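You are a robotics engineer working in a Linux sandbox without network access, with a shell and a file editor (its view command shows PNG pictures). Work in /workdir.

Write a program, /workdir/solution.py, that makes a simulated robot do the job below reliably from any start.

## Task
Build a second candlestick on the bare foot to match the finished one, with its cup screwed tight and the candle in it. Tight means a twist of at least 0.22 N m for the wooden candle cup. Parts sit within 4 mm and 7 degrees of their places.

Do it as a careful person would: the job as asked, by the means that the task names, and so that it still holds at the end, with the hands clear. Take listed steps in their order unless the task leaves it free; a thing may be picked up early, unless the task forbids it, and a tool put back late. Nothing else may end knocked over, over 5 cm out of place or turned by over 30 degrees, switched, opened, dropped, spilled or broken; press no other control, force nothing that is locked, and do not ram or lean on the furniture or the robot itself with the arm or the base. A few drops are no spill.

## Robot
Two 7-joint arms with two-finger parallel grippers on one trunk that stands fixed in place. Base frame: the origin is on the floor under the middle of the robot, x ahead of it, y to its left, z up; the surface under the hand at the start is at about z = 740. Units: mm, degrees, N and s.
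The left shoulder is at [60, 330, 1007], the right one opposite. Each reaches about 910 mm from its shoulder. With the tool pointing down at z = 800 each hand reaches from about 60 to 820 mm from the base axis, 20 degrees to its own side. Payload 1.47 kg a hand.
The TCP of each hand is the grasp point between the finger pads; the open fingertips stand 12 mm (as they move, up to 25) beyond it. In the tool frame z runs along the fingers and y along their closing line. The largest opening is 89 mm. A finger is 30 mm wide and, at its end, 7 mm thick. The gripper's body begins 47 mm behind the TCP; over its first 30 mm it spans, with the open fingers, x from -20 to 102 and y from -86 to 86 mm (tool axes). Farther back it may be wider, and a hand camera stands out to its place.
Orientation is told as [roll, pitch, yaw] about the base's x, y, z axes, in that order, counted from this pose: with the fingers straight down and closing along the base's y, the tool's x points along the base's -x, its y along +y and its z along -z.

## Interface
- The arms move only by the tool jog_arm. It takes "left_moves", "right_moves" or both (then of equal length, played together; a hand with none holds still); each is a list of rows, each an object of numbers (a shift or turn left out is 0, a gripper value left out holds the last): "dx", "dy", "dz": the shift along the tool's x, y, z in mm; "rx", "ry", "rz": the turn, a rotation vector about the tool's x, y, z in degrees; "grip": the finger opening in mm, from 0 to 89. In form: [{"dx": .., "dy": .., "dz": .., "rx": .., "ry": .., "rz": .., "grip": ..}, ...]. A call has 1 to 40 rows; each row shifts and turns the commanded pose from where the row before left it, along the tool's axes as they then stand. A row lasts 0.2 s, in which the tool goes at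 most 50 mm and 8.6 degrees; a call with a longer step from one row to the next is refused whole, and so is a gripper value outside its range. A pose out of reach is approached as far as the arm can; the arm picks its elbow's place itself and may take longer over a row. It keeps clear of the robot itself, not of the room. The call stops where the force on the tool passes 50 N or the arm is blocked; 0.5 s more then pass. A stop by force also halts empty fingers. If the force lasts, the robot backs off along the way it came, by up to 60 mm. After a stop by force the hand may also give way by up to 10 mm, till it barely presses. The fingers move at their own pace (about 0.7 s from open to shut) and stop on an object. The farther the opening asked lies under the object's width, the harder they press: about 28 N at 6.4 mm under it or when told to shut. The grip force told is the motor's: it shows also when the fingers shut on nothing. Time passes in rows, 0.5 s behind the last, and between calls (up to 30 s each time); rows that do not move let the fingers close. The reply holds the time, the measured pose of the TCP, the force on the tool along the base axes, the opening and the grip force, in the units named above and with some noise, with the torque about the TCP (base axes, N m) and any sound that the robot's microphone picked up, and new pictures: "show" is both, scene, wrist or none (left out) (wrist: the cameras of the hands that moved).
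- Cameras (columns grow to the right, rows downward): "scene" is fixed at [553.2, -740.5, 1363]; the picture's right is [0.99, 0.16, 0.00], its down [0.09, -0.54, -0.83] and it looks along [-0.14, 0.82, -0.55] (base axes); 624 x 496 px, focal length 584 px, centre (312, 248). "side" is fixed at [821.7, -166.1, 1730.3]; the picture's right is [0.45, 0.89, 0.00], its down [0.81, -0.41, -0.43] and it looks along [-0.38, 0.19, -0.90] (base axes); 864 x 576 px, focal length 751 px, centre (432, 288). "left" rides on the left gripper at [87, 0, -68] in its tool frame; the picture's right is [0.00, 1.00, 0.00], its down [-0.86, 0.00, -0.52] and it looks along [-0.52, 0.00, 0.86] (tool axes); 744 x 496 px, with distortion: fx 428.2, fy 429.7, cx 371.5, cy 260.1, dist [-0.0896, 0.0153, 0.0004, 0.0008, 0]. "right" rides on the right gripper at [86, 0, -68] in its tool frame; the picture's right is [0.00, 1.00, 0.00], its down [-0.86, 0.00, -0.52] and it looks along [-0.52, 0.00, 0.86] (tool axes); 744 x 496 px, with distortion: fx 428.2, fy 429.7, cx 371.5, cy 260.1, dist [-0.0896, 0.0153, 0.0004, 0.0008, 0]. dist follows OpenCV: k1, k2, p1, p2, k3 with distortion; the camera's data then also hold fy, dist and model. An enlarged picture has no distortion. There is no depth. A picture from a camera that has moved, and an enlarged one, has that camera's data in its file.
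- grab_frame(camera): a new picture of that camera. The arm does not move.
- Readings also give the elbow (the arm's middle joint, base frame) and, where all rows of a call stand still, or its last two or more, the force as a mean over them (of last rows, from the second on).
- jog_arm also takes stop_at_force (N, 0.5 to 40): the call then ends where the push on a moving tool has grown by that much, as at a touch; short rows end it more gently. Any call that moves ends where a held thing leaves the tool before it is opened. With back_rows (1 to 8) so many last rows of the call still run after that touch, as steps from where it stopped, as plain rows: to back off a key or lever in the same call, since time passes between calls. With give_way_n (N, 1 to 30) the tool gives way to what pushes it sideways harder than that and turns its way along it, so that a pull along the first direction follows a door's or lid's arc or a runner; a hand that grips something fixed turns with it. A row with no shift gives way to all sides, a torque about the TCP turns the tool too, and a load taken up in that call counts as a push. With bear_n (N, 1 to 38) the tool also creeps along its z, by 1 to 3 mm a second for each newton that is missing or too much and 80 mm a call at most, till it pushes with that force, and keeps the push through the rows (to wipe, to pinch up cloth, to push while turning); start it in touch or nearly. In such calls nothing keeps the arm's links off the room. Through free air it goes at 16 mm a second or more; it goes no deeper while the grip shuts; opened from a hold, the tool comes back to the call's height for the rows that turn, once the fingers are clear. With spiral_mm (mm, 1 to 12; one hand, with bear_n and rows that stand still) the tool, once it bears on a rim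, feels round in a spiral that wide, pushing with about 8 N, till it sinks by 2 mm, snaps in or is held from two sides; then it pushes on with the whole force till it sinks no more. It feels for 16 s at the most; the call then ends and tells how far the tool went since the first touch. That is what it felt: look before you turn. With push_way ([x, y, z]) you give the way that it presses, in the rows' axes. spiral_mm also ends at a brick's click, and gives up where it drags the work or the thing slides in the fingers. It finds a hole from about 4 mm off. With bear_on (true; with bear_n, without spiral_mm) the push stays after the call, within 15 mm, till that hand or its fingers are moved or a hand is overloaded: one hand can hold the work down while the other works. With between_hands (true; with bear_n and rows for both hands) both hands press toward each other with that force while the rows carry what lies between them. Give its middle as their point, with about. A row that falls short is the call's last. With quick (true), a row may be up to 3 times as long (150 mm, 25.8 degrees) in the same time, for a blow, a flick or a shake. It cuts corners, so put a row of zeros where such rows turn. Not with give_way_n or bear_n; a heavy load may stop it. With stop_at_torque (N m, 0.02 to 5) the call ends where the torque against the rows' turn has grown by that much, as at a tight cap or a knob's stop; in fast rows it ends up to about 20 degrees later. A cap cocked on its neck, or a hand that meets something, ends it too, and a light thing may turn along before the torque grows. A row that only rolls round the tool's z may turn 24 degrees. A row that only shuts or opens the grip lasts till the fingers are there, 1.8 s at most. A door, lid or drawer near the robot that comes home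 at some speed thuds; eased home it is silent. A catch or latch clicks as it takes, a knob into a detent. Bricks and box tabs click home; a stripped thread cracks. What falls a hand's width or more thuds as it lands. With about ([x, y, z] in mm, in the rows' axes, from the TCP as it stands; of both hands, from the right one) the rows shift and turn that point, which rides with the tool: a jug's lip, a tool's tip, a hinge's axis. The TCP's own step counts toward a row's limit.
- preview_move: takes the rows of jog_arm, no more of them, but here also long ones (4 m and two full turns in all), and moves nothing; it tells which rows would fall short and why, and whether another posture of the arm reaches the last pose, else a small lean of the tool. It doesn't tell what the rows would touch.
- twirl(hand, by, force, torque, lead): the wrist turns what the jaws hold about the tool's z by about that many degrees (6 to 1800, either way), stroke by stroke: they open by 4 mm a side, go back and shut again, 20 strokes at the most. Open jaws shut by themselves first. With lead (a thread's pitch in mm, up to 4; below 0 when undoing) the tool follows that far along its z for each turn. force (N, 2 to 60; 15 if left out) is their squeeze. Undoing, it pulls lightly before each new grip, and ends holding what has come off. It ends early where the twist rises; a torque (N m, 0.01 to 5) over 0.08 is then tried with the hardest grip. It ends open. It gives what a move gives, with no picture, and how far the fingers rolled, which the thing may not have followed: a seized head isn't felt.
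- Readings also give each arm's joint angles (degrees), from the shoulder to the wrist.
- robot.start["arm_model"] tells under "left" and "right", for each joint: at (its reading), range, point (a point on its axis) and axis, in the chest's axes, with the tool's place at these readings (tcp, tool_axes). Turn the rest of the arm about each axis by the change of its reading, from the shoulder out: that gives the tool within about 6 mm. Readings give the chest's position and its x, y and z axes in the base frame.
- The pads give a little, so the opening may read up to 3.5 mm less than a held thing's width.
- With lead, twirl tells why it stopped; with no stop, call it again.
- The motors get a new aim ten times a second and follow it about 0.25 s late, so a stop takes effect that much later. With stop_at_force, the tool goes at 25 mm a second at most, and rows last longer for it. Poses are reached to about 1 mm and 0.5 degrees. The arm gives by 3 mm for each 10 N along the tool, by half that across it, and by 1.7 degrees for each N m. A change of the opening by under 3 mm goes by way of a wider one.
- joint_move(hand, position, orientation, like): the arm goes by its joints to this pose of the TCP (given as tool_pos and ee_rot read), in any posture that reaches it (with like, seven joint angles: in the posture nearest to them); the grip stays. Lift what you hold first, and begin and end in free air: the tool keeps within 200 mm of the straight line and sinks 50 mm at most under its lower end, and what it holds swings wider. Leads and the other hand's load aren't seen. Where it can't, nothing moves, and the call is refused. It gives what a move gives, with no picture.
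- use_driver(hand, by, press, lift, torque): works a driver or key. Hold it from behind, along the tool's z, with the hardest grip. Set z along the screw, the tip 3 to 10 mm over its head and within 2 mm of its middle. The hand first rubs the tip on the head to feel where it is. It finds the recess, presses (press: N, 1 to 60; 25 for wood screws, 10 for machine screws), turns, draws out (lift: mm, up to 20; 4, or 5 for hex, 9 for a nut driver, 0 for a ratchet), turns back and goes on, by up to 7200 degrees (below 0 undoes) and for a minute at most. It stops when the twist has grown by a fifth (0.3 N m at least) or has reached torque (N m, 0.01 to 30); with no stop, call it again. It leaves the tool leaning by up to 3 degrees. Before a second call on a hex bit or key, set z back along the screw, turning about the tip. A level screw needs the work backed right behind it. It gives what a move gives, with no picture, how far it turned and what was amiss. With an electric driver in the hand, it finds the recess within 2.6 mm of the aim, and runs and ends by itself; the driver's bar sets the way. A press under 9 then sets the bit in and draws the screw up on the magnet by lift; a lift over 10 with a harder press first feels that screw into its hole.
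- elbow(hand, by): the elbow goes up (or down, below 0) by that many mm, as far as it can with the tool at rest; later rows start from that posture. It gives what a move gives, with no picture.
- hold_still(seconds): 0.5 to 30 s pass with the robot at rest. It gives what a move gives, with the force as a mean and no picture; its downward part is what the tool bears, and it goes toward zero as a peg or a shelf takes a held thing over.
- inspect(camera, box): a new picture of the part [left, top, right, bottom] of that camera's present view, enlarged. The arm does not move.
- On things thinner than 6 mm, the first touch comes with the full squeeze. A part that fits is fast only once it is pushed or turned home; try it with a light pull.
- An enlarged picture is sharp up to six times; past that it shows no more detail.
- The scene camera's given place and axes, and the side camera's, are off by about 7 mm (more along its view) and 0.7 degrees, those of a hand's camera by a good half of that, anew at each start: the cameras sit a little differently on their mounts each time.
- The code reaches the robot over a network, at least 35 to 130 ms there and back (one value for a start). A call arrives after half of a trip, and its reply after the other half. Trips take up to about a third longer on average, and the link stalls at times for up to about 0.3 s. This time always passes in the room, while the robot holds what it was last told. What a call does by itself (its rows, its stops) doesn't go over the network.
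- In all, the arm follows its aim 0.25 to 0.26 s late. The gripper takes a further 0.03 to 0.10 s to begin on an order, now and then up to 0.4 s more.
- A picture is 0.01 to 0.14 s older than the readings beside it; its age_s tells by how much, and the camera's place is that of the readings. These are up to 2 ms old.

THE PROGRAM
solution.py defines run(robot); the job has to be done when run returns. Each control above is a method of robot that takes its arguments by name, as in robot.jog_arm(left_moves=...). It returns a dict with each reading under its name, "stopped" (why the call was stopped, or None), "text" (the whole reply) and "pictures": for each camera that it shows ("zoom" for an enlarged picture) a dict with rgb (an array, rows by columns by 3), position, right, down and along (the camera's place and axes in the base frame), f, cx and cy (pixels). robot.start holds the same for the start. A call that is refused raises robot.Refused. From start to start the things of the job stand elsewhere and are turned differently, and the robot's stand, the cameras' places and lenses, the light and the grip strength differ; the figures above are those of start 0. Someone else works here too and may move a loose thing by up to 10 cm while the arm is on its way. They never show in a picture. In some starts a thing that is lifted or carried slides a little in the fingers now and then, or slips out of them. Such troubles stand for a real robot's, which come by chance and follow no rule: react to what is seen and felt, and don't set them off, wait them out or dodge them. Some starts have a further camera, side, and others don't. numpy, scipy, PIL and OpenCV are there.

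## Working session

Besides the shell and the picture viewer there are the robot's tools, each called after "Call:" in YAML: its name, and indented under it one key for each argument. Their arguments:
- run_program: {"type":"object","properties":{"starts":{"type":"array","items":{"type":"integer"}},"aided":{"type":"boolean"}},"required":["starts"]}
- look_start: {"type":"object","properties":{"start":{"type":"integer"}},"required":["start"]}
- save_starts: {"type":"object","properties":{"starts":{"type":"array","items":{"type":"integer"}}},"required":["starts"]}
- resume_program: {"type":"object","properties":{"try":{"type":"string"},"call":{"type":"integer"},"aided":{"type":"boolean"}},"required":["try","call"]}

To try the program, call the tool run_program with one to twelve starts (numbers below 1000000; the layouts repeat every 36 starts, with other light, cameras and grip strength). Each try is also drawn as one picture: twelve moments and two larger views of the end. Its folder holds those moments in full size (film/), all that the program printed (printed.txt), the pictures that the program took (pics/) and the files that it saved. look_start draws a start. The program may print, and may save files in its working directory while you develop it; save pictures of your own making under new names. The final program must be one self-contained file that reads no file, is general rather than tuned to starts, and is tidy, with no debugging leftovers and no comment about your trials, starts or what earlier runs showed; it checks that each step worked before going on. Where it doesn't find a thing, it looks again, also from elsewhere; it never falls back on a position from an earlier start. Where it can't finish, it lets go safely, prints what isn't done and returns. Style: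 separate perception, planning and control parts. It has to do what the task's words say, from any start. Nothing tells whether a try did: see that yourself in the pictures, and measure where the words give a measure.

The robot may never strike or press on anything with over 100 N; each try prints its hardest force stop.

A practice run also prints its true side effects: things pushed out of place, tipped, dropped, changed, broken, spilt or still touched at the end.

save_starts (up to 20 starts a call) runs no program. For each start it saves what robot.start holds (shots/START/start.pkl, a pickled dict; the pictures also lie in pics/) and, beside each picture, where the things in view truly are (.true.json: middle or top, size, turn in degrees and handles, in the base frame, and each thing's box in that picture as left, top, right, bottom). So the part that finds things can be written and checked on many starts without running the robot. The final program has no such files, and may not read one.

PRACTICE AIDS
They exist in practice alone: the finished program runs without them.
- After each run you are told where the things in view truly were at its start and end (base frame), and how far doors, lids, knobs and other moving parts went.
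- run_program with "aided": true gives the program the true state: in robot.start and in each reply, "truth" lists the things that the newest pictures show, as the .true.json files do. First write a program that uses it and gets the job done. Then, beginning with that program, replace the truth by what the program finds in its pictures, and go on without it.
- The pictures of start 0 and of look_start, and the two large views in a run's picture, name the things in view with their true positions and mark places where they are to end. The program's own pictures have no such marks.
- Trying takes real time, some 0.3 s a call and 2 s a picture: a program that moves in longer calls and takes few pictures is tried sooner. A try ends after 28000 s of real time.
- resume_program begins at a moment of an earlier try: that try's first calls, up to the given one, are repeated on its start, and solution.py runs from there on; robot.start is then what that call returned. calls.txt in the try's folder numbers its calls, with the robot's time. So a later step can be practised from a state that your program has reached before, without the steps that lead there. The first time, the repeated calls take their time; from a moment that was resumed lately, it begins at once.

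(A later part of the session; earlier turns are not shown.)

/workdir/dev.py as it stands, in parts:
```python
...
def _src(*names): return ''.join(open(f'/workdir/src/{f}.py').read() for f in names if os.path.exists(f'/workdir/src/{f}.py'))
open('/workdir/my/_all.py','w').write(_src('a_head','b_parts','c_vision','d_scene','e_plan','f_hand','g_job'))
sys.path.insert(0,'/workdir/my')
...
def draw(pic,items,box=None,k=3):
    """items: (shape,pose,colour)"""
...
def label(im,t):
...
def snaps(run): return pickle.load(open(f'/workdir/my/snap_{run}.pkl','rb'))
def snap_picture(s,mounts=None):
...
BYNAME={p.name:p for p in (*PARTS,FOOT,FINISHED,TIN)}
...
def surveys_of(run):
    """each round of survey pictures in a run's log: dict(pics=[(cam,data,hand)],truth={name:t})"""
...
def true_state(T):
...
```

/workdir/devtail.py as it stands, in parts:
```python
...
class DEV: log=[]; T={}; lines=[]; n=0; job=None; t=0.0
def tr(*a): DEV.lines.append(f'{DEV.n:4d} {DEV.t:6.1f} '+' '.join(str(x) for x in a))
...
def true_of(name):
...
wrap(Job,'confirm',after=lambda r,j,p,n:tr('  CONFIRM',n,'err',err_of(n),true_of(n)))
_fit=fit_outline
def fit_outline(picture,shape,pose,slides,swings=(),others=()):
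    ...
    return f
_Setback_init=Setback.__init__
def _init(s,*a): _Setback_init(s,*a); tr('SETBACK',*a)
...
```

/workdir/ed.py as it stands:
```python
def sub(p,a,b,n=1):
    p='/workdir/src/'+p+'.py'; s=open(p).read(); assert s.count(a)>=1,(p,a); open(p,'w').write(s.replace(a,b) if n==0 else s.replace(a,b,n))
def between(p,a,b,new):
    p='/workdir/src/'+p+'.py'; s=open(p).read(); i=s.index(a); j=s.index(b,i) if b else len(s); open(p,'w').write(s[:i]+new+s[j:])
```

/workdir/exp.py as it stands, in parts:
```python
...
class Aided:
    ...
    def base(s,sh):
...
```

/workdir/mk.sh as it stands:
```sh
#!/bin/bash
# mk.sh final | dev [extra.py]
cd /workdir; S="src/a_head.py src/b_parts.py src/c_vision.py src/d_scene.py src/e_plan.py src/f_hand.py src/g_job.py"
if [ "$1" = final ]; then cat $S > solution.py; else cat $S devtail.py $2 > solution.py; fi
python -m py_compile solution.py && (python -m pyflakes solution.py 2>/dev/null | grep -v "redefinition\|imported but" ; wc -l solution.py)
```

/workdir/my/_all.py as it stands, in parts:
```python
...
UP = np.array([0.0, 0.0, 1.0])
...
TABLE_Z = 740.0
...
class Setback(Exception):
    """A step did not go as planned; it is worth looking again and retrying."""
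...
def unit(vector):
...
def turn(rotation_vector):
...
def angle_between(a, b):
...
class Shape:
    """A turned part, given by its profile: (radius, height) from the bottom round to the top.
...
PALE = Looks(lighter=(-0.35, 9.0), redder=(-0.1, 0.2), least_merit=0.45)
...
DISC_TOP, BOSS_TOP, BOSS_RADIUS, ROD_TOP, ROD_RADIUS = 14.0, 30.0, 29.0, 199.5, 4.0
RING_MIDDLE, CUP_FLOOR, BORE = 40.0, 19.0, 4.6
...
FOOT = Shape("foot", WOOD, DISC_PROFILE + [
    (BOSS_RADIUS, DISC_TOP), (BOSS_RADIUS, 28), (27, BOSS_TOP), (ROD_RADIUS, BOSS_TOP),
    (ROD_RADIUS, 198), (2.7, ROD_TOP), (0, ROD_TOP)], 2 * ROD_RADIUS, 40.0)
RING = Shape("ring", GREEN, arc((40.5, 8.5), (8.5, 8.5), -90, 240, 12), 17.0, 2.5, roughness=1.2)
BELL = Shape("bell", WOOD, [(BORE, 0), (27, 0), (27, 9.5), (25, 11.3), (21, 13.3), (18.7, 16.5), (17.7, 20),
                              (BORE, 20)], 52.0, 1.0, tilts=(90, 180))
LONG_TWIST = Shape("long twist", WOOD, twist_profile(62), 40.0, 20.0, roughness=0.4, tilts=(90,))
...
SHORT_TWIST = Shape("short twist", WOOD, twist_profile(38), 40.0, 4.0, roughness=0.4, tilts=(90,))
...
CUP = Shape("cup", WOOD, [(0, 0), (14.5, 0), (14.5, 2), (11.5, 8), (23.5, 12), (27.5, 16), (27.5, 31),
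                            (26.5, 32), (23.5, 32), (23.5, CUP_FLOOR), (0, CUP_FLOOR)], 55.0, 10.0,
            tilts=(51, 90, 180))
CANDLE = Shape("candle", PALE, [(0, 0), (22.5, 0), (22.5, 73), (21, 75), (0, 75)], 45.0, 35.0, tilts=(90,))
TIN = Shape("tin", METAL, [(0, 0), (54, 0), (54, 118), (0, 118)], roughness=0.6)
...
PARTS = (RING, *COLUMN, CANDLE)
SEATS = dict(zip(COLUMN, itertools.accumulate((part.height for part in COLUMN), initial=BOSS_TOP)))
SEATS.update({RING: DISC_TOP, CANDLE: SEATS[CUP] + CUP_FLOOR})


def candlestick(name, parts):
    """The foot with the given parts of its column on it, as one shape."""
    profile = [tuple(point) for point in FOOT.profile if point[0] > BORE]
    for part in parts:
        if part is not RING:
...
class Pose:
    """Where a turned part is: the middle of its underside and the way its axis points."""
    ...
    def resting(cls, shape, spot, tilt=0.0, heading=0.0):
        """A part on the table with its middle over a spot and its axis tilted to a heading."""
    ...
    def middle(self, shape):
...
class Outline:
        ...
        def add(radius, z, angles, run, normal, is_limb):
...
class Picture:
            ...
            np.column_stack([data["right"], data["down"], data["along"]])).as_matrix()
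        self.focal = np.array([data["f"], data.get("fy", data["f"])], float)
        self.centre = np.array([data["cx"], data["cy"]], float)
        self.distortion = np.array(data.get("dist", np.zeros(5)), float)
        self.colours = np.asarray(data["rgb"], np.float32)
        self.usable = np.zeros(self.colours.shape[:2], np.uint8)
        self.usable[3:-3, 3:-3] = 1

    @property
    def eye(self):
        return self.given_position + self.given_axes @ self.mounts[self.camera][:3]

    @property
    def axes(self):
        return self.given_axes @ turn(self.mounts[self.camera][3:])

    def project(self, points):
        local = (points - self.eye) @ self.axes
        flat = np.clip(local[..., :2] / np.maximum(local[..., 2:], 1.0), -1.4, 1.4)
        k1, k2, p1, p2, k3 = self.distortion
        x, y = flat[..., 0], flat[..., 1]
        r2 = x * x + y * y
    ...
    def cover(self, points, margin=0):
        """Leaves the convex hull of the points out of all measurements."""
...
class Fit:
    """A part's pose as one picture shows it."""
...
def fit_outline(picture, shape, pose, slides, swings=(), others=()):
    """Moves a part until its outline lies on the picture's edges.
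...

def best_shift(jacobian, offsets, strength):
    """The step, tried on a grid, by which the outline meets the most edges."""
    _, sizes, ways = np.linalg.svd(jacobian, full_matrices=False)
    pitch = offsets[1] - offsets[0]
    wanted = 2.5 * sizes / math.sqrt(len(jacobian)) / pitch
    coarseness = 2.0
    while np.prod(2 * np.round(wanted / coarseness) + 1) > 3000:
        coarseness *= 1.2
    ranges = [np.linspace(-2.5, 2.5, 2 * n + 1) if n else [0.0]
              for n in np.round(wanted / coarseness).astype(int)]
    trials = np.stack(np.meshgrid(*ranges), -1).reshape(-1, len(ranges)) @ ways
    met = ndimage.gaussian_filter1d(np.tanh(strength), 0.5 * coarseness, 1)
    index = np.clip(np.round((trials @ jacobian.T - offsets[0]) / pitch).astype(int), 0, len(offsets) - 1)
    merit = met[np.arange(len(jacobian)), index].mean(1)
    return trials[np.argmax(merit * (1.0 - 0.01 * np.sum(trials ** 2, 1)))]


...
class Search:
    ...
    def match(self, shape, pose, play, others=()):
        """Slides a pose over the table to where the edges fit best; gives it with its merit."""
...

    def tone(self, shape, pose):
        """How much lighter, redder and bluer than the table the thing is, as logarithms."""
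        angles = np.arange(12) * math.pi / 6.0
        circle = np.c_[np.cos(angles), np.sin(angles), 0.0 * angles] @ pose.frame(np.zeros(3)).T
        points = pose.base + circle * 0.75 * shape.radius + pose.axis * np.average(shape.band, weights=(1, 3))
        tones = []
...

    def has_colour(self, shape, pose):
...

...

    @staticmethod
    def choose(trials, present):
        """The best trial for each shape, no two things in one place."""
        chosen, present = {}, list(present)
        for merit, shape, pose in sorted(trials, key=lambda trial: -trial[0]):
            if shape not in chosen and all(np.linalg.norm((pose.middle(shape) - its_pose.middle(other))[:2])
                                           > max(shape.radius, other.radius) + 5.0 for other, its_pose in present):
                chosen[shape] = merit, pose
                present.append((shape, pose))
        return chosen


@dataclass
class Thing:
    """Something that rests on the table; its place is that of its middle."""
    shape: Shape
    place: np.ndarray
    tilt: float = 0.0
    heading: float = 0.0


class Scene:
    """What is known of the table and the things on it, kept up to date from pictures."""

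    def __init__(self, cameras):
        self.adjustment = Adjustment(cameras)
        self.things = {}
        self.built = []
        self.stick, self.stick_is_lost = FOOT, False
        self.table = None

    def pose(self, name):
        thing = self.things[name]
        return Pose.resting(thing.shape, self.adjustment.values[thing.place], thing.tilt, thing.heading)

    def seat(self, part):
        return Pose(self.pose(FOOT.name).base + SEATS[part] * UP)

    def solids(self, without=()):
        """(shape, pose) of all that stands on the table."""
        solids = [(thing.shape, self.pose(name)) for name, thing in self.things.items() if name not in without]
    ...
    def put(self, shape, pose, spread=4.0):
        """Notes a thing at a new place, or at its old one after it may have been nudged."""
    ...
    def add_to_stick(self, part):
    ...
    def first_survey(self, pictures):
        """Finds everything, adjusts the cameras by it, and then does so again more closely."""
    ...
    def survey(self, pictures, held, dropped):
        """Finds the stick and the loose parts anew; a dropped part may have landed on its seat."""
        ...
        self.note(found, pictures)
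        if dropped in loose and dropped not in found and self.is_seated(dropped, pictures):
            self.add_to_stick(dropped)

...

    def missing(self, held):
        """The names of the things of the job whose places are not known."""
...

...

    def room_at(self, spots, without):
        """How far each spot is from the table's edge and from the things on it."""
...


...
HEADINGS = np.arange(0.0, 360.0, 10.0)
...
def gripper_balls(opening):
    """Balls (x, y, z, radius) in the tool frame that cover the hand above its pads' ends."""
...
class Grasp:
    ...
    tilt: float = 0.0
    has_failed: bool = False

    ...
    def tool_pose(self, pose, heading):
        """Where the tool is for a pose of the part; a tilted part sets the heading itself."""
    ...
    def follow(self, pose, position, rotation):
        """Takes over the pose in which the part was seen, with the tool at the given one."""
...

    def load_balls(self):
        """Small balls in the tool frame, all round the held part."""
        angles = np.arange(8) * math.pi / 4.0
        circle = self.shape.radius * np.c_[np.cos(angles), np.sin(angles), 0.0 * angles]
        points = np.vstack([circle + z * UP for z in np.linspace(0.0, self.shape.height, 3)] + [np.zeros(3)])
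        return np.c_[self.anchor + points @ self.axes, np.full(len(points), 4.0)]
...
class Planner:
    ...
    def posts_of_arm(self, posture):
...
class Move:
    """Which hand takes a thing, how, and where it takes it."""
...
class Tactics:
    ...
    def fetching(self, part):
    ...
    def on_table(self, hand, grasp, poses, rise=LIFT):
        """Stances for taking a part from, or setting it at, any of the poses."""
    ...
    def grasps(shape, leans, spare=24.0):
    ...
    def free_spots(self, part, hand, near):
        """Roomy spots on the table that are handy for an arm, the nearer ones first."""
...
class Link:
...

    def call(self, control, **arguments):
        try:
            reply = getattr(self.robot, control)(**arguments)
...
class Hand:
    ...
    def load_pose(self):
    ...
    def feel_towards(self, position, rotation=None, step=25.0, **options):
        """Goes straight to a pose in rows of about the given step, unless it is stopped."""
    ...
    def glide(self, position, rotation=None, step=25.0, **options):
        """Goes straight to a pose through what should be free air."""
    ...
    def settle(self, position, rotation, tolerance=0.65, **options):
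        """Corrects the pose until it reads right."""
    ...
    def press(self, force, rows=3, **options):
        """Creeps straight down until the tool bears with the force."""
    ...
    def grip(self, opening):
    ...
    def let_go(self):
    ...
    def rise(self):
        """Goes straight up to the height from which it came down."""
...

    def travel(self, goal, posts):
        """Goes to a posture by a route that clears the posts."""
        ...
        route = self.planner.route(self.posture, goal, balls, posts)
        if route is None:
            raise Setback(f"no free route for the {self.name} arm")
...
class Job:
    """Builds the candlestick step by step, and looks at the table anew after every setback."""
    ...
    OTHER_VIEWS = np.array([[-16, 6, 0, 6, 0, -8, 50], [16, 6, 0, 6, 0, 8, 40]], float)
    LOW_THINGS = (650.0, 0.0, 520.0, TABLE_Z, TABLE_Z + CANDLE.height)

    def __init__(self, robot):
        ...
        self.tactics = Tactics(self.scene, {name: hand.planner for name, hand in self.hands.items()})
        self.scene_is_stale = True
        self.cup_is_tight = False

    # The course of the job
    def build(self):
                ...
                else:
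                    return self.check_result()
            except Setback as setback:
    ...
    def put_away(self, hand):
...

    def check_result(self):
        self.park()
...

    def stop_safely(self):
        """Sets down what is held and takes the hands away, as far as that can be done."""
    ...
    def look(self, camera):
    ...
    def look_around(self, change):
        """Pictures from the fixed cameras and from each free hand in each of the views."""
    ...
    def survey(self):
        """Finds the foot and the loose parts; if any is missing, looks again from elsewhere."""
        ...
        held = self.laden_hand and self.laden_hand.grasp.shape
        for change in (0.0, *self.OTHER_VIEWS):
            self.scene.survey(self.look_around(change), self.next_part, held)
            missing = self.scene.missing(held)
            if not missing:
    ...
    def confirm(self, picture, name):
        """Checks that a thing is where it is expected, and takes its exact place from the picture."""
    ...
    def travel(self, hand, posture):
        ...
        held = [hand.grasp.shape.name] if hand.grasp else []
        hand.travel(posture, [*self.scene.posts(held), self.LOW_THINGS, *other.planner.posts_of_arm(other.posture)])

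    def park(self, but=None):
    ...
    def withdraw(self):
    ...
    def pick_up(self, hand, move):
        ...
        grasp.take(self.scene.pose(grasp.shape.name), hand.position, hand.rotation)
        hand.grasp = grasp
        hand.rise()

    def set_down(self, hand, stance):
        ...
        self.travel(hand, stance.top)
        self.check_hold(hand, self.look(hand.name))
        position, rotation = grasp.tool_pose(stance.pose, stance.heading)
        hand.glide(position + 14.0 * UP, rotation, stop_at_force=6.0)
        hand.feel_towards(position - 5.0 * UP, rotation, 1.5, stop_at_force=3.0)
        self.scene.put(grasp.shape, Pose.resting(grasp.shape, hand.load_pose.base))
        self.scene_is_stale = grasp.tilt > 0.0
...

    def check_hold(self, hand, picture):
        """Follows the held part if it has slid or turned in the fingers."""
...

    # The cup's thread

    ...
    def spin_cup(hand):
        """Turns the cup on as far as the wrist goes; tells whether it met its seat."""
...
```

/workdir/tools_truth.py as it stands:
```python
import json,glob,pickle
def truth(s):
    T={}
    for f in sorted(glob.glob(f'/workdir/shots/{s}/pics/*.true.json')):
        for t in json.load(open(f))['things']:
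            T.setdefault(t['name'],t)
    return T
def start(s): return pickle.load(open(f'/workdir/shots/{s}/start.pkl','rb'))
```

```bash
cd /workdir && python - <<'E'
from ed import *
between('d_scene','        if dropped in loose and','    def missing(','''        if dropped in loose and dropped not in found and search.sees(dropped, self.seat(dropped), self.solids()):
            self.add_to_stick(dropped)

''')
sub('d_scene','    def tone(self','''    def sees(self, shape, pose, others):
        """Whether the part is clearly in just this pose."""
        seen, merit = self.match(shape, pose, 2.5, others)
        return (merit > shape.looks.least_merit + 0.1 and np.linalg.norm(seen.base - pose.base) < 5.0
                and self.has_colour(shape, seen))

    def tone(self''')
sub('d_scene','    def room_at(','''    def likely_posts(self):
        """Posts that cover the places to which someone may have moved things since the last look."""
        tallest = CANDLE if TIN.name in self.things else TIN
        posts = [(650.0, 0.0, 520.0, TABLE_Z, TABLE_Z + tallest.height)]
        if FOOT.name in self.things:
            posts.append((*self.pose(FOOT.name).base[:2], 130.0, TABLE_Z, TABLE_Z + self.stick.height))
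        return posts

    def room_at(''')
sub('c_vision','def best_shift(','''def held_pose(picture, shape, expected, across):
    """The pose of a part in the fingers, which close across it; it may have slid down or swung."""
    def fit(drop, play):
        slides = [play * np.cross(across, UP), play * UP, 0.5 * across]
        return fit_outline(picture, shape, Pose(expected.base - drop * UP, expected.axis), slides,
                           [0.025 * play * across])

    best = fit(0.0, 1.0)
    if best.support < 0.93:
        slid = [fit(drop, 3.0) for drop in np.arange(0.0, min(0.8 * shape.height, 36.0), 7.0)]
        best = max([best, *slid], key=lambda other: other.support + 0.04 * (other is best))
    if best.support < 0.6:
        return expected
    if np.linalg.norm(best.pose.base - expected.base) > 4.5 or angle_between(best.pose.axis, expected.axis) > 4.0:
        return best.pose
    return Pose((best.pose.base + expected.base) / 2.0, expected.axis)


def best_shift(''')
sub('e_plan','has_failed','was_tried'); sub('g_job','has_failed','was_tried',0)
sub('e_plan','''        """Small balls in the tool frame, all round the held part."""''','''        """Small balls in the tool frame, all round the held part and the way it may slide."""''')
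sub('e_plan','''for z in np.linspace(0.0, self.shape.height, 3)] + [np.zeros(3)])''','''for z in np.linspace(-slide, self.shape.height, 3)] + [-slide * UP])''')
sub('e_plan','def load_balls(self):','def load_balls(self, slide=0.0):')
between('f_hand','    def travel(self','        if route is None','''    def travel(self, goal, posts, likely_posts):
        """Goes to a posture by a route that clears the posts and, if it can, the likely ones too."""
        balls = gripper_balls(self.opening)
        if self.grasp:
            balls = np.vstack([balls, self.grasp.load_balls(slide=12.0)])
        routes = (self.planner.route(self.posture, goal, balls, posts + likely_posts[:count])
                  for count in range(len(likely_posts), -1, -1))
        route = next(filter(None, routes), None)
''')
sub('g_job','''    LOW_THINGS = (650.0, 0.0, 520.0, TABLE_Z, TABLE_Z + CANDLE.height)\n''','')
sub('g_job','''[*self.scene.posts(held), self.LOW_THINGS, *other.planner.posts_of_arm(other.posture)])''','''self.scene.posts(held) + other.planner.posts_of_arm(other.posture),
                    self.scene.likely_posts())''')
sub('g_job','return self.check_result()','return self.park()')
between('g_job','    def check_result','    def stop_safely','')
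sub('g_job','''        self.scene_is_stale = True
        self.cup_is_tight = False''','''        self.scene_is_stale = True
        self.last_held = None
        self.cup_is_tight = False''')
between('g_job','        for change in (0.0, *self.OTHER','            missing = ','''        is_first = self.scene.table is None
        for change in (0.0, *self.OTHER_VIEWS):
            pictures = self.look_around(change)
            if is_first:
                self.scene.first_survey(pictures)
            else:
                self.scene.survey(pictures, held, self.last_held)
''')
sub('g_job','''        hand.grasp = grasp
        hand.rise()''','''        hand.grasp, self.last_held = grasp, grasp.shape
        hand.rise()''')
between('g_job','        self.check_hold(hand, self.look(hand.name))','        self.scene.put(grasp.shape, Pose.resting','''        self.check_hold(hand, self.look(hand.name))
        position, rotation = grasp.tool_pose(stance.pose, stance.heading)
        hand.glide(position + 30.0 * UP, rotation, stop_at_force=6.0)
        hand.feel_towards(position - 6.0 * UP, rotation, 2.0, stop_at_force=3.0)
''')
between('g_job','    def check_hold','    # The cup\'s thread','''    @staticmethod
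    def check_hold(hand, picture):
        pose = held_pose(picture, hand.grasp.shape, hand.load_pose, hand.rotation[:, 1])
        hand.grasp.follow(pose, hand.position, hand.rotation)

    def mount(self, hand, stance):
        """Lowers the held part over the rod, or into the cup, and leaves it on its seat."""
        grasp, part = hand.grasp, hand.grasp.shape
        self.park(but=hand)
        self.travel(hand, stance.top)
        picture = self.look(hand.name)
        self.check_hold(hand, picture)
        picture.cover(hand.position + grasp.load_balls()[:, :3] @ hand.rotation.T)
        self.confirm(picture, FOOT.name)
        grasp.was_tried = True
        self.thread_on(hand, stance.heading)
        self.lower(hand)
        if part is CUP and angle_between(hand.rotation[:, 2], -UP) < 2.0:
            self.spin_cup(hand)
        if part is not RING:
            self.scene.put(self.scene.stick, Pose.resting(self.scene.stick, hand.load_pose.base), 3.0)
        hand.let_go()
        hand.glide(hand.position + self.HOVER * UP, step=12.0)
        self.confirm_seated(self.look(hand.name), part)
        hand.rise()

    def thread_on(self, hand, heading):
        """Gets the held part over the rod's end or into the cup's rim, feeling for it if need be."""
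        grasp, part = hand.grasp, hand.grasp.shape
        entry = SEATS[CUP] + CUP.height if part is CANDLE else ROD_TOP

        def tool_at(level):
            position, rotation = grasp.tool_pose(Pose(self.scene.pose(FOOT.name).base + level * UP), heading)
            against_drift = RING_DRIFT * np.sign(grasp.anchor[1]) * rotation[:, 1] * (part is RING)
            return position + against_drift, rotation

        hand.glide(*tool_at(entry + 14.0), stop_at_force=4.0)
        hand.settle(*tool_at(entry + 3.0), stop_at_force=4.0)
        hand.feel_towards(*tool_at(max(entry - 12.0, LANDINGS[part] - 2.0)), 1.5, stop_at_force=3.0)
        entered = max(entry - 7.0, LANDINGS[part] + 2.5)
        if hand.load_level > entered:
            hand.press(4.0, spiral_mm=4.0)
        self.scene.put(self.scene.stick, self.scene.pose(FOOT.name), 1.5)
        if hand.load_level > entered:
            raise Setback(f"the {part.name} did not go on")

    @staticmethod
    def lower(hand):
        """Brings the held part down until it rests, and works it loose where it binds on the way."""
        part = hand.grasp.shape

        def rests_above(level, step, force):
            return hand.load_level > level and hand.feel_towards(hand.position - (hand.load_level - level) * UP,
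                                                                 step=step, stop_at_force=force)

        for push in (5.0, 8.0, 12.0, None):
            if not (rests_above(LANDINGS[part] + 6.0, 10.0, 8.0) or rests_above(LANDINGS[part] - 8.0, 1.5, 3.0)):
                raise Setback(f"the {part.name} met no seat")
            if hand.load_level < LANDINGS[part] + 10.0 or push is None:
                return
            hand.press(push, spiral_mm=2.0)

    def confirm_seated(self, picture, part):
        seat = self.scene.seat(part)
        fit = fit_outline(picture, part, seat, np.diag([2.0, 2.0, 3.0]), (), self.scene.solids([part.name]))
        if fit.support < 0.5 or fit.pose.base[2] - seat.base[2] > (8.0 if part is CUP else 3.5):
            raise Setback(f"the {part.name} is not on its seat")
        self.scene.add_to_stick(part)
        self.confirm(picture, FOOT.name)

''')
sub('f_hand','    def call(self, control, **arguments):\n        """Calls a control','''    @property
    def load_level(self):
        return self.load_pose.base[2] - TABLE_Z

    def call(self, control, **arguments):
        """Calls a control''')
sub('b_parts','''CANDLE: SEATS[CUP] + CUP_FLOOR})
''','''CANDLE: SEATS[CUP] + CUP_FLOOR})

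# The cup first rests on its thread. The finger inside the ring stops on the boss, and the ring
# drifts towards the fingers as it drops from there.
LANDINGS = {**SEATS, CUP: SEATS[CUP] + 5.0, RING: BOSS_TOP - 4.0}
RING_DRIFT = 2.0
''')
E
cat > t_hold.py <<'E'
from dev import *
from multiprocessing import Pool
def work(run):
    fits,_=snaps(run); out=[]; seen=set()
    for s in fits:
        if s['caller'] not in('check_hold','<genexpr>') or s['n'] in seen: continue
        seen.add(s['n'])
        sh=BYNAME[s['shape']]; p=snap_picture(s); R=s['hand'][1]; exp=Pose(*s['pose']); t=s['truth']; tc=np.array(t['centre'])
        q=held_pose(p,sh,exp,R[:,1]); e0=exp.middle(sh)-tc; e=q.middle(sh)-tc
        out.append((run,sh.name,np.hypot(*e0[:2]),e0[2],np.hypot(*e[:2]),e[2],t.get('tilt'),angle_between(q.axis,UP)))
    return out
if __name__=='__main__':
    O=sum(Pool(2).map(work,[f[8:-4] for f in sorted(glob.glob('my/snap_*.pkl'))]),[])
    for n in BYNAME:
        A=np.array([o[2:6] for o in O if o[1]==n])
        if len(A): print(n,len(A),'median exp %.1f new %.1f max exp %.1f new %.1f'%(np.median(A[:,0]),np.median(A[:,2]),A[:,0].max(),A[:,2].max()))
    for o in O:
        if o[4]>1.8 or abs(o[3])>2 or abs(o[5])>2 or o[7]>2: print(o[0],o[1],np.array(o[2:],float))
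E
OMP_NUM_THREADS=1 python replay.py 022_start40 022_start43 022_start44 022_start49; OMP_NUM_THREADS=1 python t_hold.py
```

```text
022_start43 64 1
022_start40 69 2
022_start44 63 1
022_start49 63 2
ring 15 median exp 0.8 new 0.7 max exp 2.3 new 2.7
bell 14 median exp 0.7 new 0.7 max exp 3.6 new 3.9
long twist 15 median exp 0.8 new 0.6 max exp 2.5 new 2.3
bead 14 median exp 0.6 new 0.6 max exp 1.8 new 1.5
short twist 15 median exp 1.5 new 0.7 max exp 2.9 new 4.1
collar 14 median exp 0.7 new 0.5 max exp 1.9 new 1.1
cup 15 median exp 0.5 new 0.7 max exp 1.0 new 1.7
candle 14 median exp 0.4 new 0.6 max exp 1.0 new 1.4
020_start0 long twist [ 2.22 -0.53  2.29  1.3   0.    0.08]
020_start31 ring [2.31 2.31 2.71 1.85 5.   0.  ]
020_start31 bell [ 3.61 -0.01  1.98 -0.12  0.    0.1 ]
022_start40 short twist [ 0.41 20.93  4.07 -0.35  1.    1.94]
022_start40 short twist [ 2.35 19.53  2.64 -0.62  8.    5.07]
022_start40 collar [ 1.86  0.91  0.53 -0.01  6.    5.88]
022_start40 cup [0.16 7.8  0.92 0.69 0.   1.04]
022_start44 bell [0.94 2.1  0.46 0.92 2.   0.32]
022_start50 bell [0.89 7.06 3.95 1.66 7.   2.51]
```

```bash
cd /workdir && cat > t_h2.py <<'E'
from dev import *
ims=[]
for run,name,k in (('022_start50','bell',0),('022_start40','short twist',0),('022_start40','short twist',2),('020_start31','bell',0)):
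    fits,_=snaps(run); s=[s for s in fits if s['caller'] in('check_hold','<genexpr>') and s['shape']==name][k]
    sh=BYNAME[name]; p=snap_picture(s); R=s['hand'][1]; exp=Pose(*s['pose']); tc=np.array(s['truth']['centre']); ac=R[:,1]; ah=np.cross(ac,UP)
    print(run,name,s['truth']['tilt'])
    for drop in np.arange(0,min(.8*sh.height,36),7):
        f=fit_outline(p,sh,Pose(exp.base-drop*UP,exp.axis),[3*ah,3*UP,.5*ac],[.1*ac])
        g=fit_outline(p,sh,f.pose,[2*ah,2*UP,.5*ac],[.1*ac])
        print('  ',drop,*(f'sup {x.support:.2f} vis {x.visible:.2f} ahead {(x.pose.middle(sh)-tc)@unit(ah):.1f} z {(x.pose.middle(sh)-tc)[2]:.1f} tilt {angle_between(x.pose.axis,UP):.1f} |' for x in (f,g)))
    q=held_pose(p,sh,exp,ac)
    ims.append(label(draw(p,[(sh,Pose(tc-UP*sh.height/2),(0,255,0)),(sh,q,(0,0,255))],(150,50,600,400),2),run))
cv2.imwrite('my/m.png',np.vstack([np.hstack(ims[:2]),np.hstack(ims[2:])]))
E
python t_h2.py
```

```text
022_start50 bell 7
   0.0 sup 0.74 vis 0.90 ahead 4.6 z 1.6 tilt 2.3 | sup 0.68 vis 0.89 ahead 3.5 z 1.7 tilt 2.7 |
   7.0 sup 0.70 vis 0.89 ahead 3.6 z 1.7 tilt 2.6 | sup 0.68 vis 0.89 ahead 3.2 z 1.7 tilt 2.7 |
   14.0 sup 0.64 vis 0.97 ahead -1.3 z -3.8 tilt 5.3 | sup 0.90 vis 0.87 ahead 0.6 z 0.7 tilt 6.8 |
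022_start40 short twist 1
   0.0 sup 0.60 vis 0.39 ahead -1.0 z 25.2 tilt 3.1 | sup 0.61 vis 0.39 ahead 1.6 z 26.6 tilt 6.5 |
   7.0 sup 0.39 vis 0.61 ahead 2.3 z 12.5 tilt 4.5 | sup 0.60 vis 0.63 ahead 0.9 z 8.0 tilt 15.2 |
   14.0 sup 0.94 vis 0.70 ahead 8.0 z 0.5 tilt 1.6 | sup 0.94 vis 0.71 ahead 6.7 z 0.5 tilt 4.2 |
   21.0 sup 0.98 vis 0.69 ahead 0.2 z 1.1 tilt 1.5 | sup 0.98 vis 0.69 ahead 0.2 z 1.1 tilt 1.4 |
   28.0 sup 0.98 vis 0.70 ahead 1.3 z -0.1 tilt 4.6 | sup 0.99 vis 0.70 ahead 1.3 z -0.1 tilt 4.6 |
022_start40 short twist 8
   0.0 sup 0.58 vis 0.54 ahead -2.4 z 12.4 tilt 0.5 | sup 0.73 vis 0.60 ahead -3.2 z 7.6 tilt 0.9 |
   7.0 sup 0.72 vis 0.61 ahead -3.2 z 7.5 tilt 1.4 | sup 0.87 vis 0.61 ahead -2.6 z 1.9 tilt 4.3 |
   14.0 sup 0.96 vis 0.64 ahead 0.6 z 0.2 tilt 5.6 | sup 0.96 vis 0.64 ahead 0.9 z -0.0 tilt 6.2 |
   21.0 sup 0.96 vis 0.66 ahead 1.5 z 0.2 tilt 2.9 | sup 0.97 vis 0.66 ahead -0.8 z 1.3 tilt 2.4 |
   28.0 sup 0.58 vis 0.78 ahead -5.2 z -13.4 tilt 9.5 | sup 0.58 vis 0.78 ahead -5.1 z -13.4 tilt 9.6 |
020_start31 bell 0
   0.0 sup 0.83 vis 0.87 ahead -1.0 z -0.6 tilt 2.7 | sup 0.95 vis 0.87 ahead 0.6 z 0.1 tilt 0.3 |
   7.0 sup 0.95 vis 0.86 ahead 0.6 z 0.1 tilt 0.3 | sup 0.95 vis 0.86 ahead 0.6 z 0.1 tilt 0.3 |
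   14.0 sup 0.43 vis 1.00 ahead 0.3 z -16.0 tilt 10.2 | sup 0.42 vis 1.00 ahead 0.3 z -16.0 tilt 10.3 |
```

View /workdir/my/m.png

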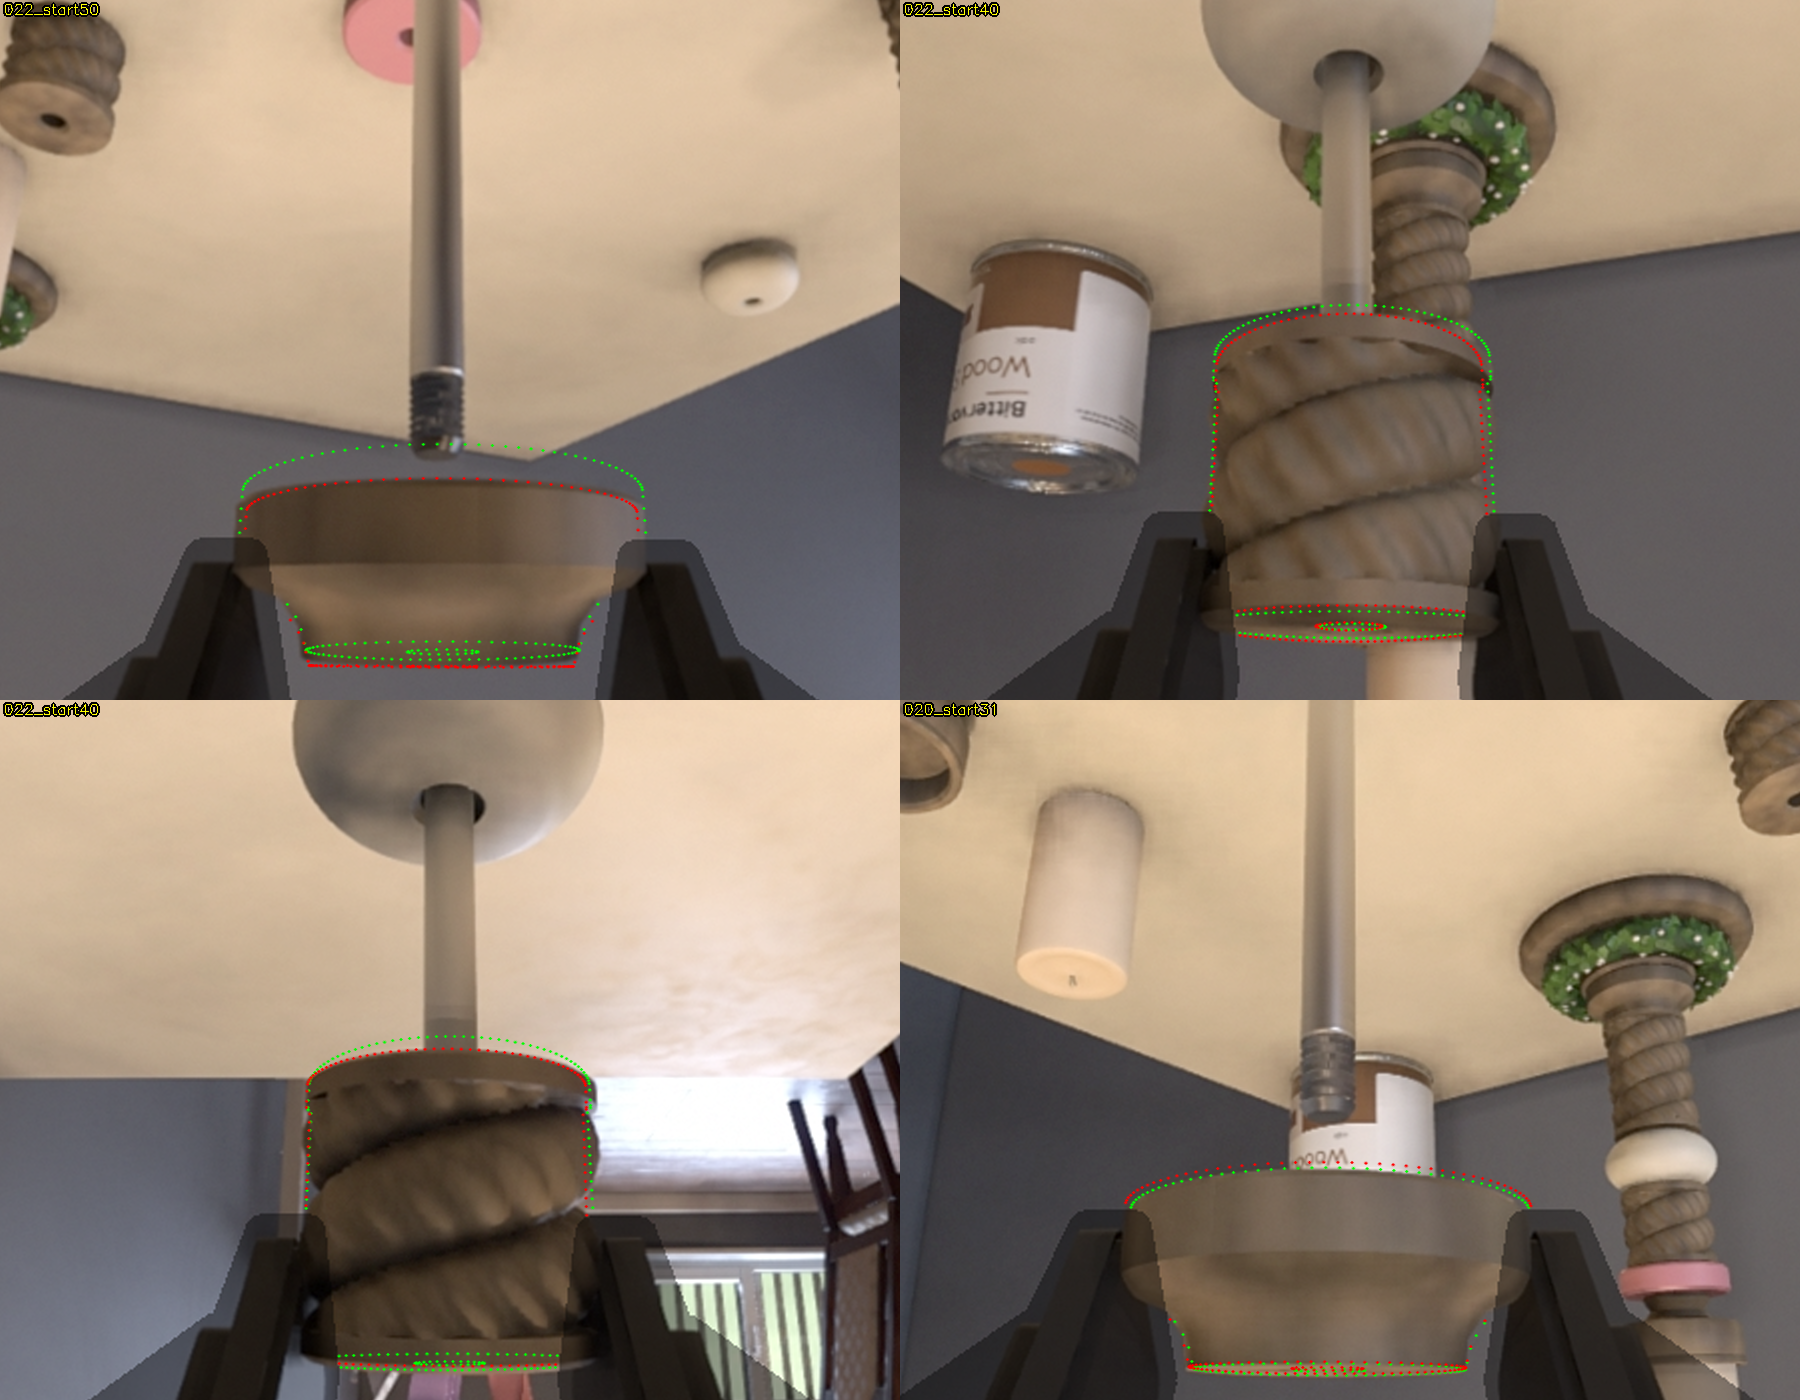

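```bash
cd /workdir && python - <<'E'
from ed import *
between('c_vision','def held_pose(','def best_shift(','''def held_pose(picture, shape, expected, across):
    """The pose of a part in the fingers, which close across it; it may have slid down or swung."""
    middle = expected.middle(shape)

    def fit(drop, swing, plays):
        axis = turn(swing * across) @ expected.axis
        result = Fit(Pose(middle - drop * UP - axis * shape.height / 2.0, axis), 0.0, 0.0)
        for play in plays:
            slides = [play * np.cross(across, UP), play * UP, 0.5 * across]
            result = fit_outline(picture, shape, result.pose, slides, [0.025 * play * across])
        return result

    def merit(trial):
        sideways = np.linalg.norm((trial.pose.middle(shape) - middle)[:2])
        return trial.support - 0.006 * sideways - 0.002 * angle_between(trial.pose.axis, expected.axis)

    best = fit(0.0, 0.0, [1.0])
    if best.support < 0.93:
        drops = np.arange(0.0, min(0.8 * shape.height, 36.0), 7.0)
        slid = max((fit(*start, [3.0, 1.5]) for start in itertools.product(drops, (-0.14, 0.0, 0.14))), key=merit)
        best = slid if merit(slid) > merit(best) + 0.04 else best
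    if best.support < 0.6:
        return expected
    if np.linalg.norm(best.pose.base - expected.base) > 4.5 or angle_between(best.pose.axis, expected.axis) > 4.0:
        return best.pose
    return Pose((best.pose.base + expected.base) / 2.0, expected.axis)


''')
E
time OMP_NUM_THREADS=1 python t_hold.py
```

```text
ring 15 median exp 0.8 new 0.7 max exp 2.3 new 2.7
bell 14 median exp 0.7 new 0.6 max exp 3.6 new 1.5
long twist 15 median exp 0.8 new 0.6 max exp 2.5 new 1.9
bead 14 median exp 0.6 new 0.6 max exp 1.8 new 1.5
short twist 15 median exp 1.5 new 0.7 max exp 2.9 new 1.2
collar 14 median exp 0.7 new 0.5 max exp 1.9 new 1.1
cup 15 median exp 0.5 new 0.9 max exp 1.0 new 1.7
candle 14 median exp 0.4 new 0.5 max exp 1.0 new 1.6
020_start0 long twist [ 2.22 -0.53  1.9   1.04  0.    0.08]
020_start3 candle [1.01 0.19 1.22 1.03 0.   3.66]
020_start31 ring [2.31 2.31 2.71 1.85 5.   0.  ]
022_start40 short twist [ 0.41 20.93  0.21  1.06  1.    1.45]
022_start40 short twist [ 2.35 19.53  0.82  1.32  8.    2.42]
022_start40 collar [ 1.86  0.91  0.54 -0.01  6.    5.9 ]
022_start40 cup [0.16 7.8  0.91 0.69 0.   1.04]
022_start44 bell [0.94 2.1  0.46 0.92 2.   0.32]
022_start50 bell [0.89 7.06 0.76 0.67 7.   6.83]
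real	1m18.162s
user	2m16.874s
sys	0m1.295s
```

```bash
cd /workdir && cat > t_h3.py <<'E'
from dev import *
ims=[]
for run in ('020_start3','020_start1','022_start44','022_start49'):
    fits,_=snaps(run); s=[s for s in fits if s['caller'] in('check_hold','<genexpr>') and s['shape']=='candle'][0]
    sh=CANDLE; p=snap_picture(s); R=s['hand'][1]; exp=Pose(*s['pose'])
    q=held_pose(p,sh,exp,R[:,1])
    ims.append(label(draw(p,[(sh,exp,(0,255,0)),(sh,q,(0,0,255))],(200,20,560,496),1.9),run))
cv2.imwrite('my/m.png',np.hstack(ims[:3]))
E
python t_h3.py
```

```text
(no output)
```

View /workdir/my/m.png

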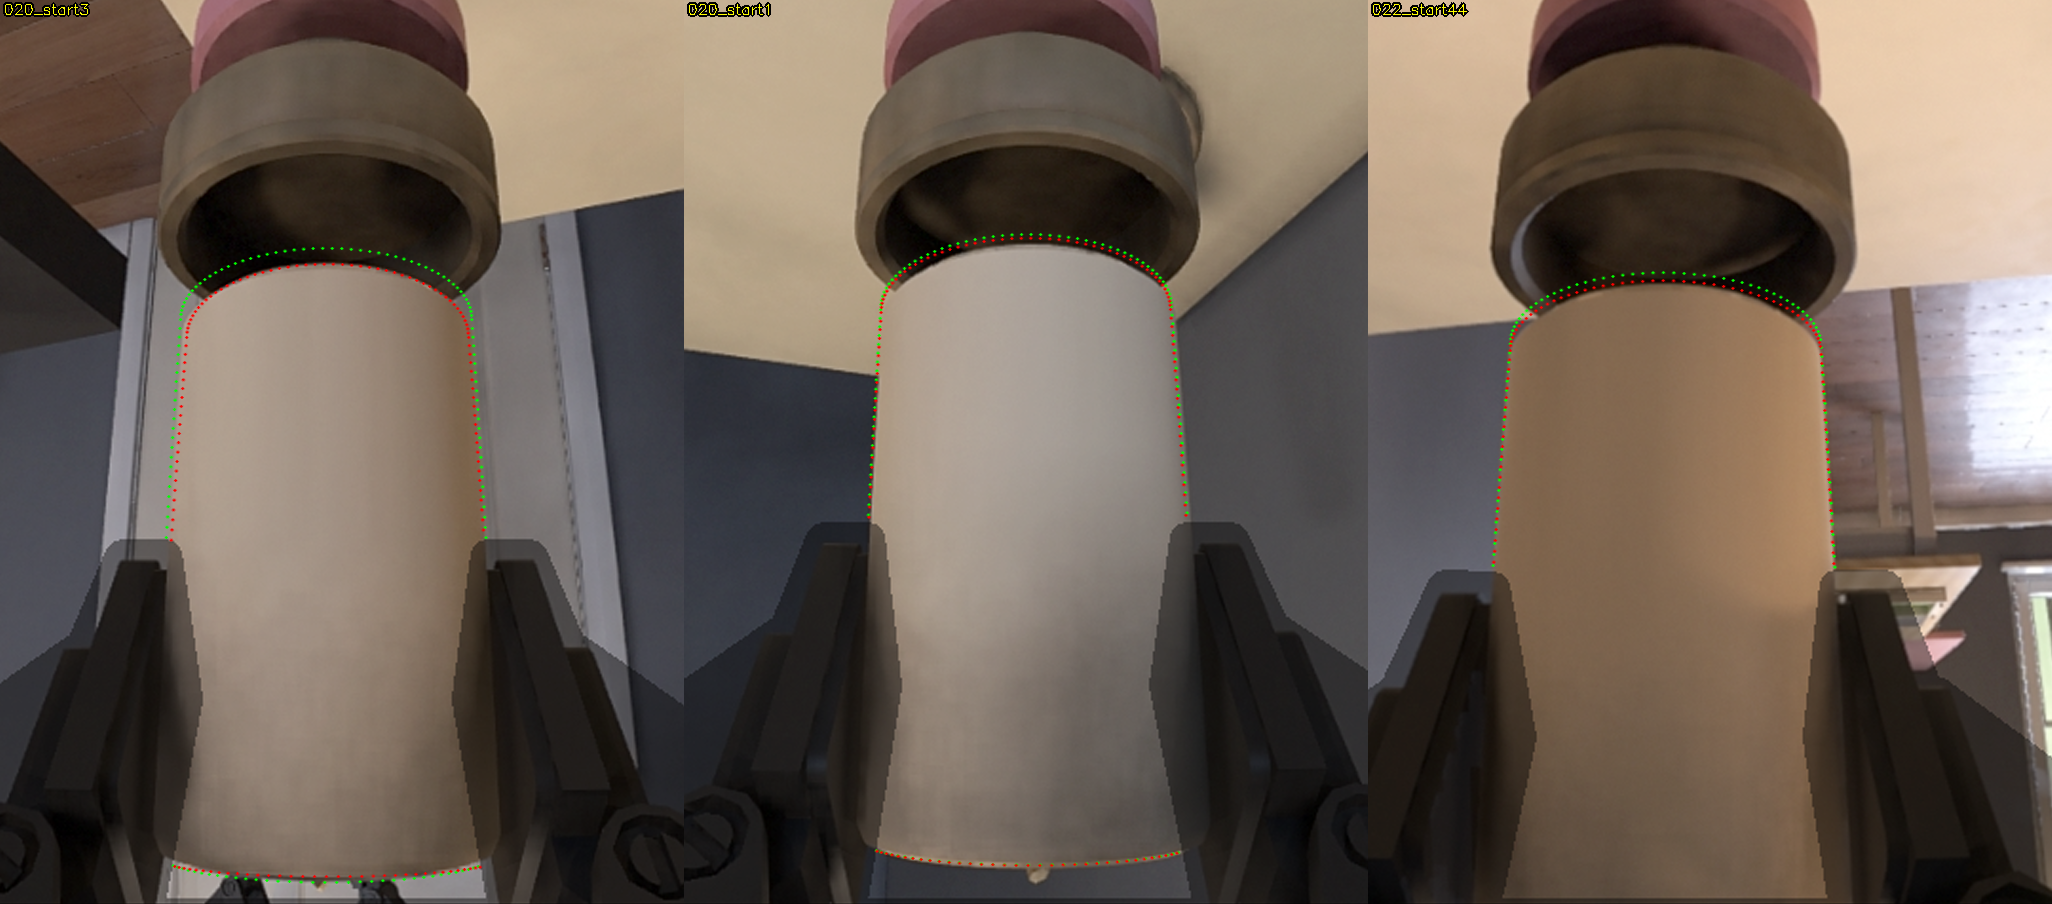

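```bash
cd /workdir && cat > t_h4.py <<'E'
from dev import *
S=[]
for f in sorted(glob.glob('my/snap_*.pkl')):
    fits,_=snaps(f[8:-4]); S+=[s for s in fits if s['caller'] in('check_hold','<genexpr>') and s['shape']=='candle'][:1]
P=[snap_picture(s) for s in S]
for r,c,h,ct,ht in ((22.5,0.01,0.01,1.5,2),(22.5,1,1,1.5,2),(22.5,1.5,1.5,1.5,2),(22.5,2,2,1.5,2),(22.5,1.5,1.5,1.5,1.5),(22.5,1,2,1.5,2),(22.5,1.5,1.5,1,1),(22.3,1.5,1.5,1.5,2)):
    sh=Shape('c',PALE,[(0,0),(r-c,0),(r,h),(r,75-ht),(r-ct,75),(0,75)]); O=[]
    for s,p in zip(S,P):
        ac=s['hand'][1][:,1]; ah=unit(np.cross(ac,UP)); e=Pose(*s['pose'])
        f=fit_outline(p,sh,e,[1.5*ah,1.5*UP,.5*ac],[.04*ac]); d=f.pose.middle(sh)-s['truth']['centre']
        O.append((f.support,d@ah,d[2],np.degrees(f.pose.axis@ah)))
    print(r,c,h,ct,ht,np.mean(O,0),np.std(O,0))
E
python t_h4.py
```

```text
22.5 0.01 0.01 1.5 2 [ 0.88  0.97  0.93 -0.39] [0.1  1.2  0.94 0.86]
22.5 1 1 1.5 2 [ 0.96  0.59  0.51 -0.34] [0.05 0.94 0.67 0.63]
22.5 1.5 1.5 1.5 2 [0.98 0.37 0.32 0.03] [0.02 0.75 0.54 0.67]
22.5 2 2 1.5 2 [0.98 0.11 0.13 0.42] [0.02 0.62 0.45 0.42]
22.5 1.5 1.5 1.5 1.5 [0.98 0.38 0.32 0.04] [0.02 0.75 0.54 0.67]
22.5 1 2 1.5 2 [0.97 0.87 0.37 0.91] [0.03 0.92 0.64 0.76]
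22.5 1.5 1.5 1 1 [ 0.97  0.29  0.34 -0.2 ] [0.02 0.92 0.6  0.51]
22.3 1.5 1.5 1.5 2 [ 0.91 -0.45  0.39  0.58] [0.08 0.81 0.75 0.58]
```

```bash
cd /workdir && python - <<'E'
from ed import *
sub('b_parts','[(0, 0), (22.5, 0), (22.5, 73), (21, 75), (0, 75)]','[(0, 0), (20.7, 0), (22.5, 1.8), (22.5, 73), (21, 75), (0, 75)]')
s=open('devtail.py').read()
a=s.index('_fit=fit_outline'); b=s.index('_Setback_init=')
s=s[:a]+'''_fit=fit_outline; _held=held_pose; DEV.quiet=False
def fit_outline(picture,shape,pose,slides,swings=(),others=()):
    f=_fit(picture,shape,pose,slides,swings,others)
    if DEV.job and not DEV.job.scene_is_stale and not DEV.quiet:
        tr('  FIT',shape.name,'sup %.2f vis %.2f'%(f.support,f.visible),'shift',f.pose.base-pose.base,'swing %.1f'%angle_between(f.pose.axis,pose.axis),*(('seen',f.pose.middle(shape),true_of(shape.name)) if shape.name!='foot' else ()))
    return f
def held_pose(picture,shape,expected,across):
    DEV.quiet=True; q=_held(picture,shape,expected,across); DEV.quiet=False
    tr('  HOLD',shape.name,'expected',expected.middle(shape),'seen',q.middle(shape),'swing %.1f'%angle_between(q.axis,expected.axis),true_of(shape.name)); return q
'''+s[b:]
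open('devtail.py','w').write(s)
E
cat > x_drop.py <<'E'

def experiment(robot):
    job=Job(robot); S=job.scene; T=job.tactics; job.survey()
    k=int(abs(robot.start['truth'][0]['centre'][0])+abs(robot.start['truth'][0]['centre'][1]))%3
    plans=[[(CANDLE,90),(BELL,110),(SHORT_TWIST,90)],[(CUP,110),(CANDLE,90),(LONG_TWIST,90)],[(CUP,65),(BELL,110),(CANDLE,90)]][k]
    def state(part):
        t=DEV.T[part.name]; return f"{t['centre']} tilt {t.get('tilt')}"
    def take(part):
        pose=S.pose(part.name)
        for hand,grasp in itertools.product(job.hands.values(),T.grasps(part,(40,30))):
            src=T.on_table(hand.name,grasp,[pose])
            if src:
                job.pick_up(hand,Move(hand.name,grasp,src[0],src[0])); return hand,grasp,pose
        raise Setback('no grasp')
    for part,tilt in plans:
        try:
            if job.scene_is_stale: job.survey()
            hand,grasp,pose=take(part)
            st=[]
            for spot in T.free_spots(part,hand.name,pose.base):
                poses=[Pose.resting(part,spot,tilt,h) for h in HEADINGS]
                st=T.on_table(hand.name,grasp,[Pose(p.base+(25 if tilt>100 else 8)*UP,p.axis) for p in poses],120.0)
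                if st: break
            job.travel(hand,st[0].top); hand.glide(*grasp.tool_pose(st[0].pose,0),stop_at_force=6.0); hand.let_go(); hand.grip(89); hand.rise(); job.scene_is_stale=True
        except Setback as e:
            print('setup',part.name,e); job.scene_is_stale=True
            if job.laden_hand: job.survey(); job.put_away(job.laden_hand)
            continue
        for i in range(6):
            try:
                if job.scene_is_stale: job.survey()
                th=S.things.get(part.name); print(part.name,i,'seen tilt',th and th.tilt,'true',state(part))
                if job.laden_hand: job.put_away(job.laden_hand); continue
                if not th.tilt: break
                move=T.fetching(part)
                if not move: print('  no move'); break
                h=job.hands[move.hand]; job.pick_up(h,move); job.set_down(h,move.target); job.scene_is_stale=True
            except Setback as e: print('  setback',e); job.scene_is_stale=True
    if job.scene_is_stale: job.survey()
    out=[]
    for part in PARTS[1:]:
        if S.things[part.name].tilt: continue
        try:
            hand,grasp,pose=take(part); hand.grasp=None; hand.grip(hand.opening+6); hand.call('hold_still',seconds=3.0); job.look('side'); job.look('scene')
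            t=DEV.T[part.name]; d=np.array(t['centre'][:2])-pose.base[:2]; out.append(f"{part.name}:{np.hypot(*d):.0f}mm/{t['tilt']}")
            S.put(part,Pose.resting(part,np.array(t['centre'])))
        except Setback as e: job.withdraw(); out.append(part.name+':x')
    print(*out)
E
./mk.sh dev x_drop.py
```

```text
1917 solution.py
```

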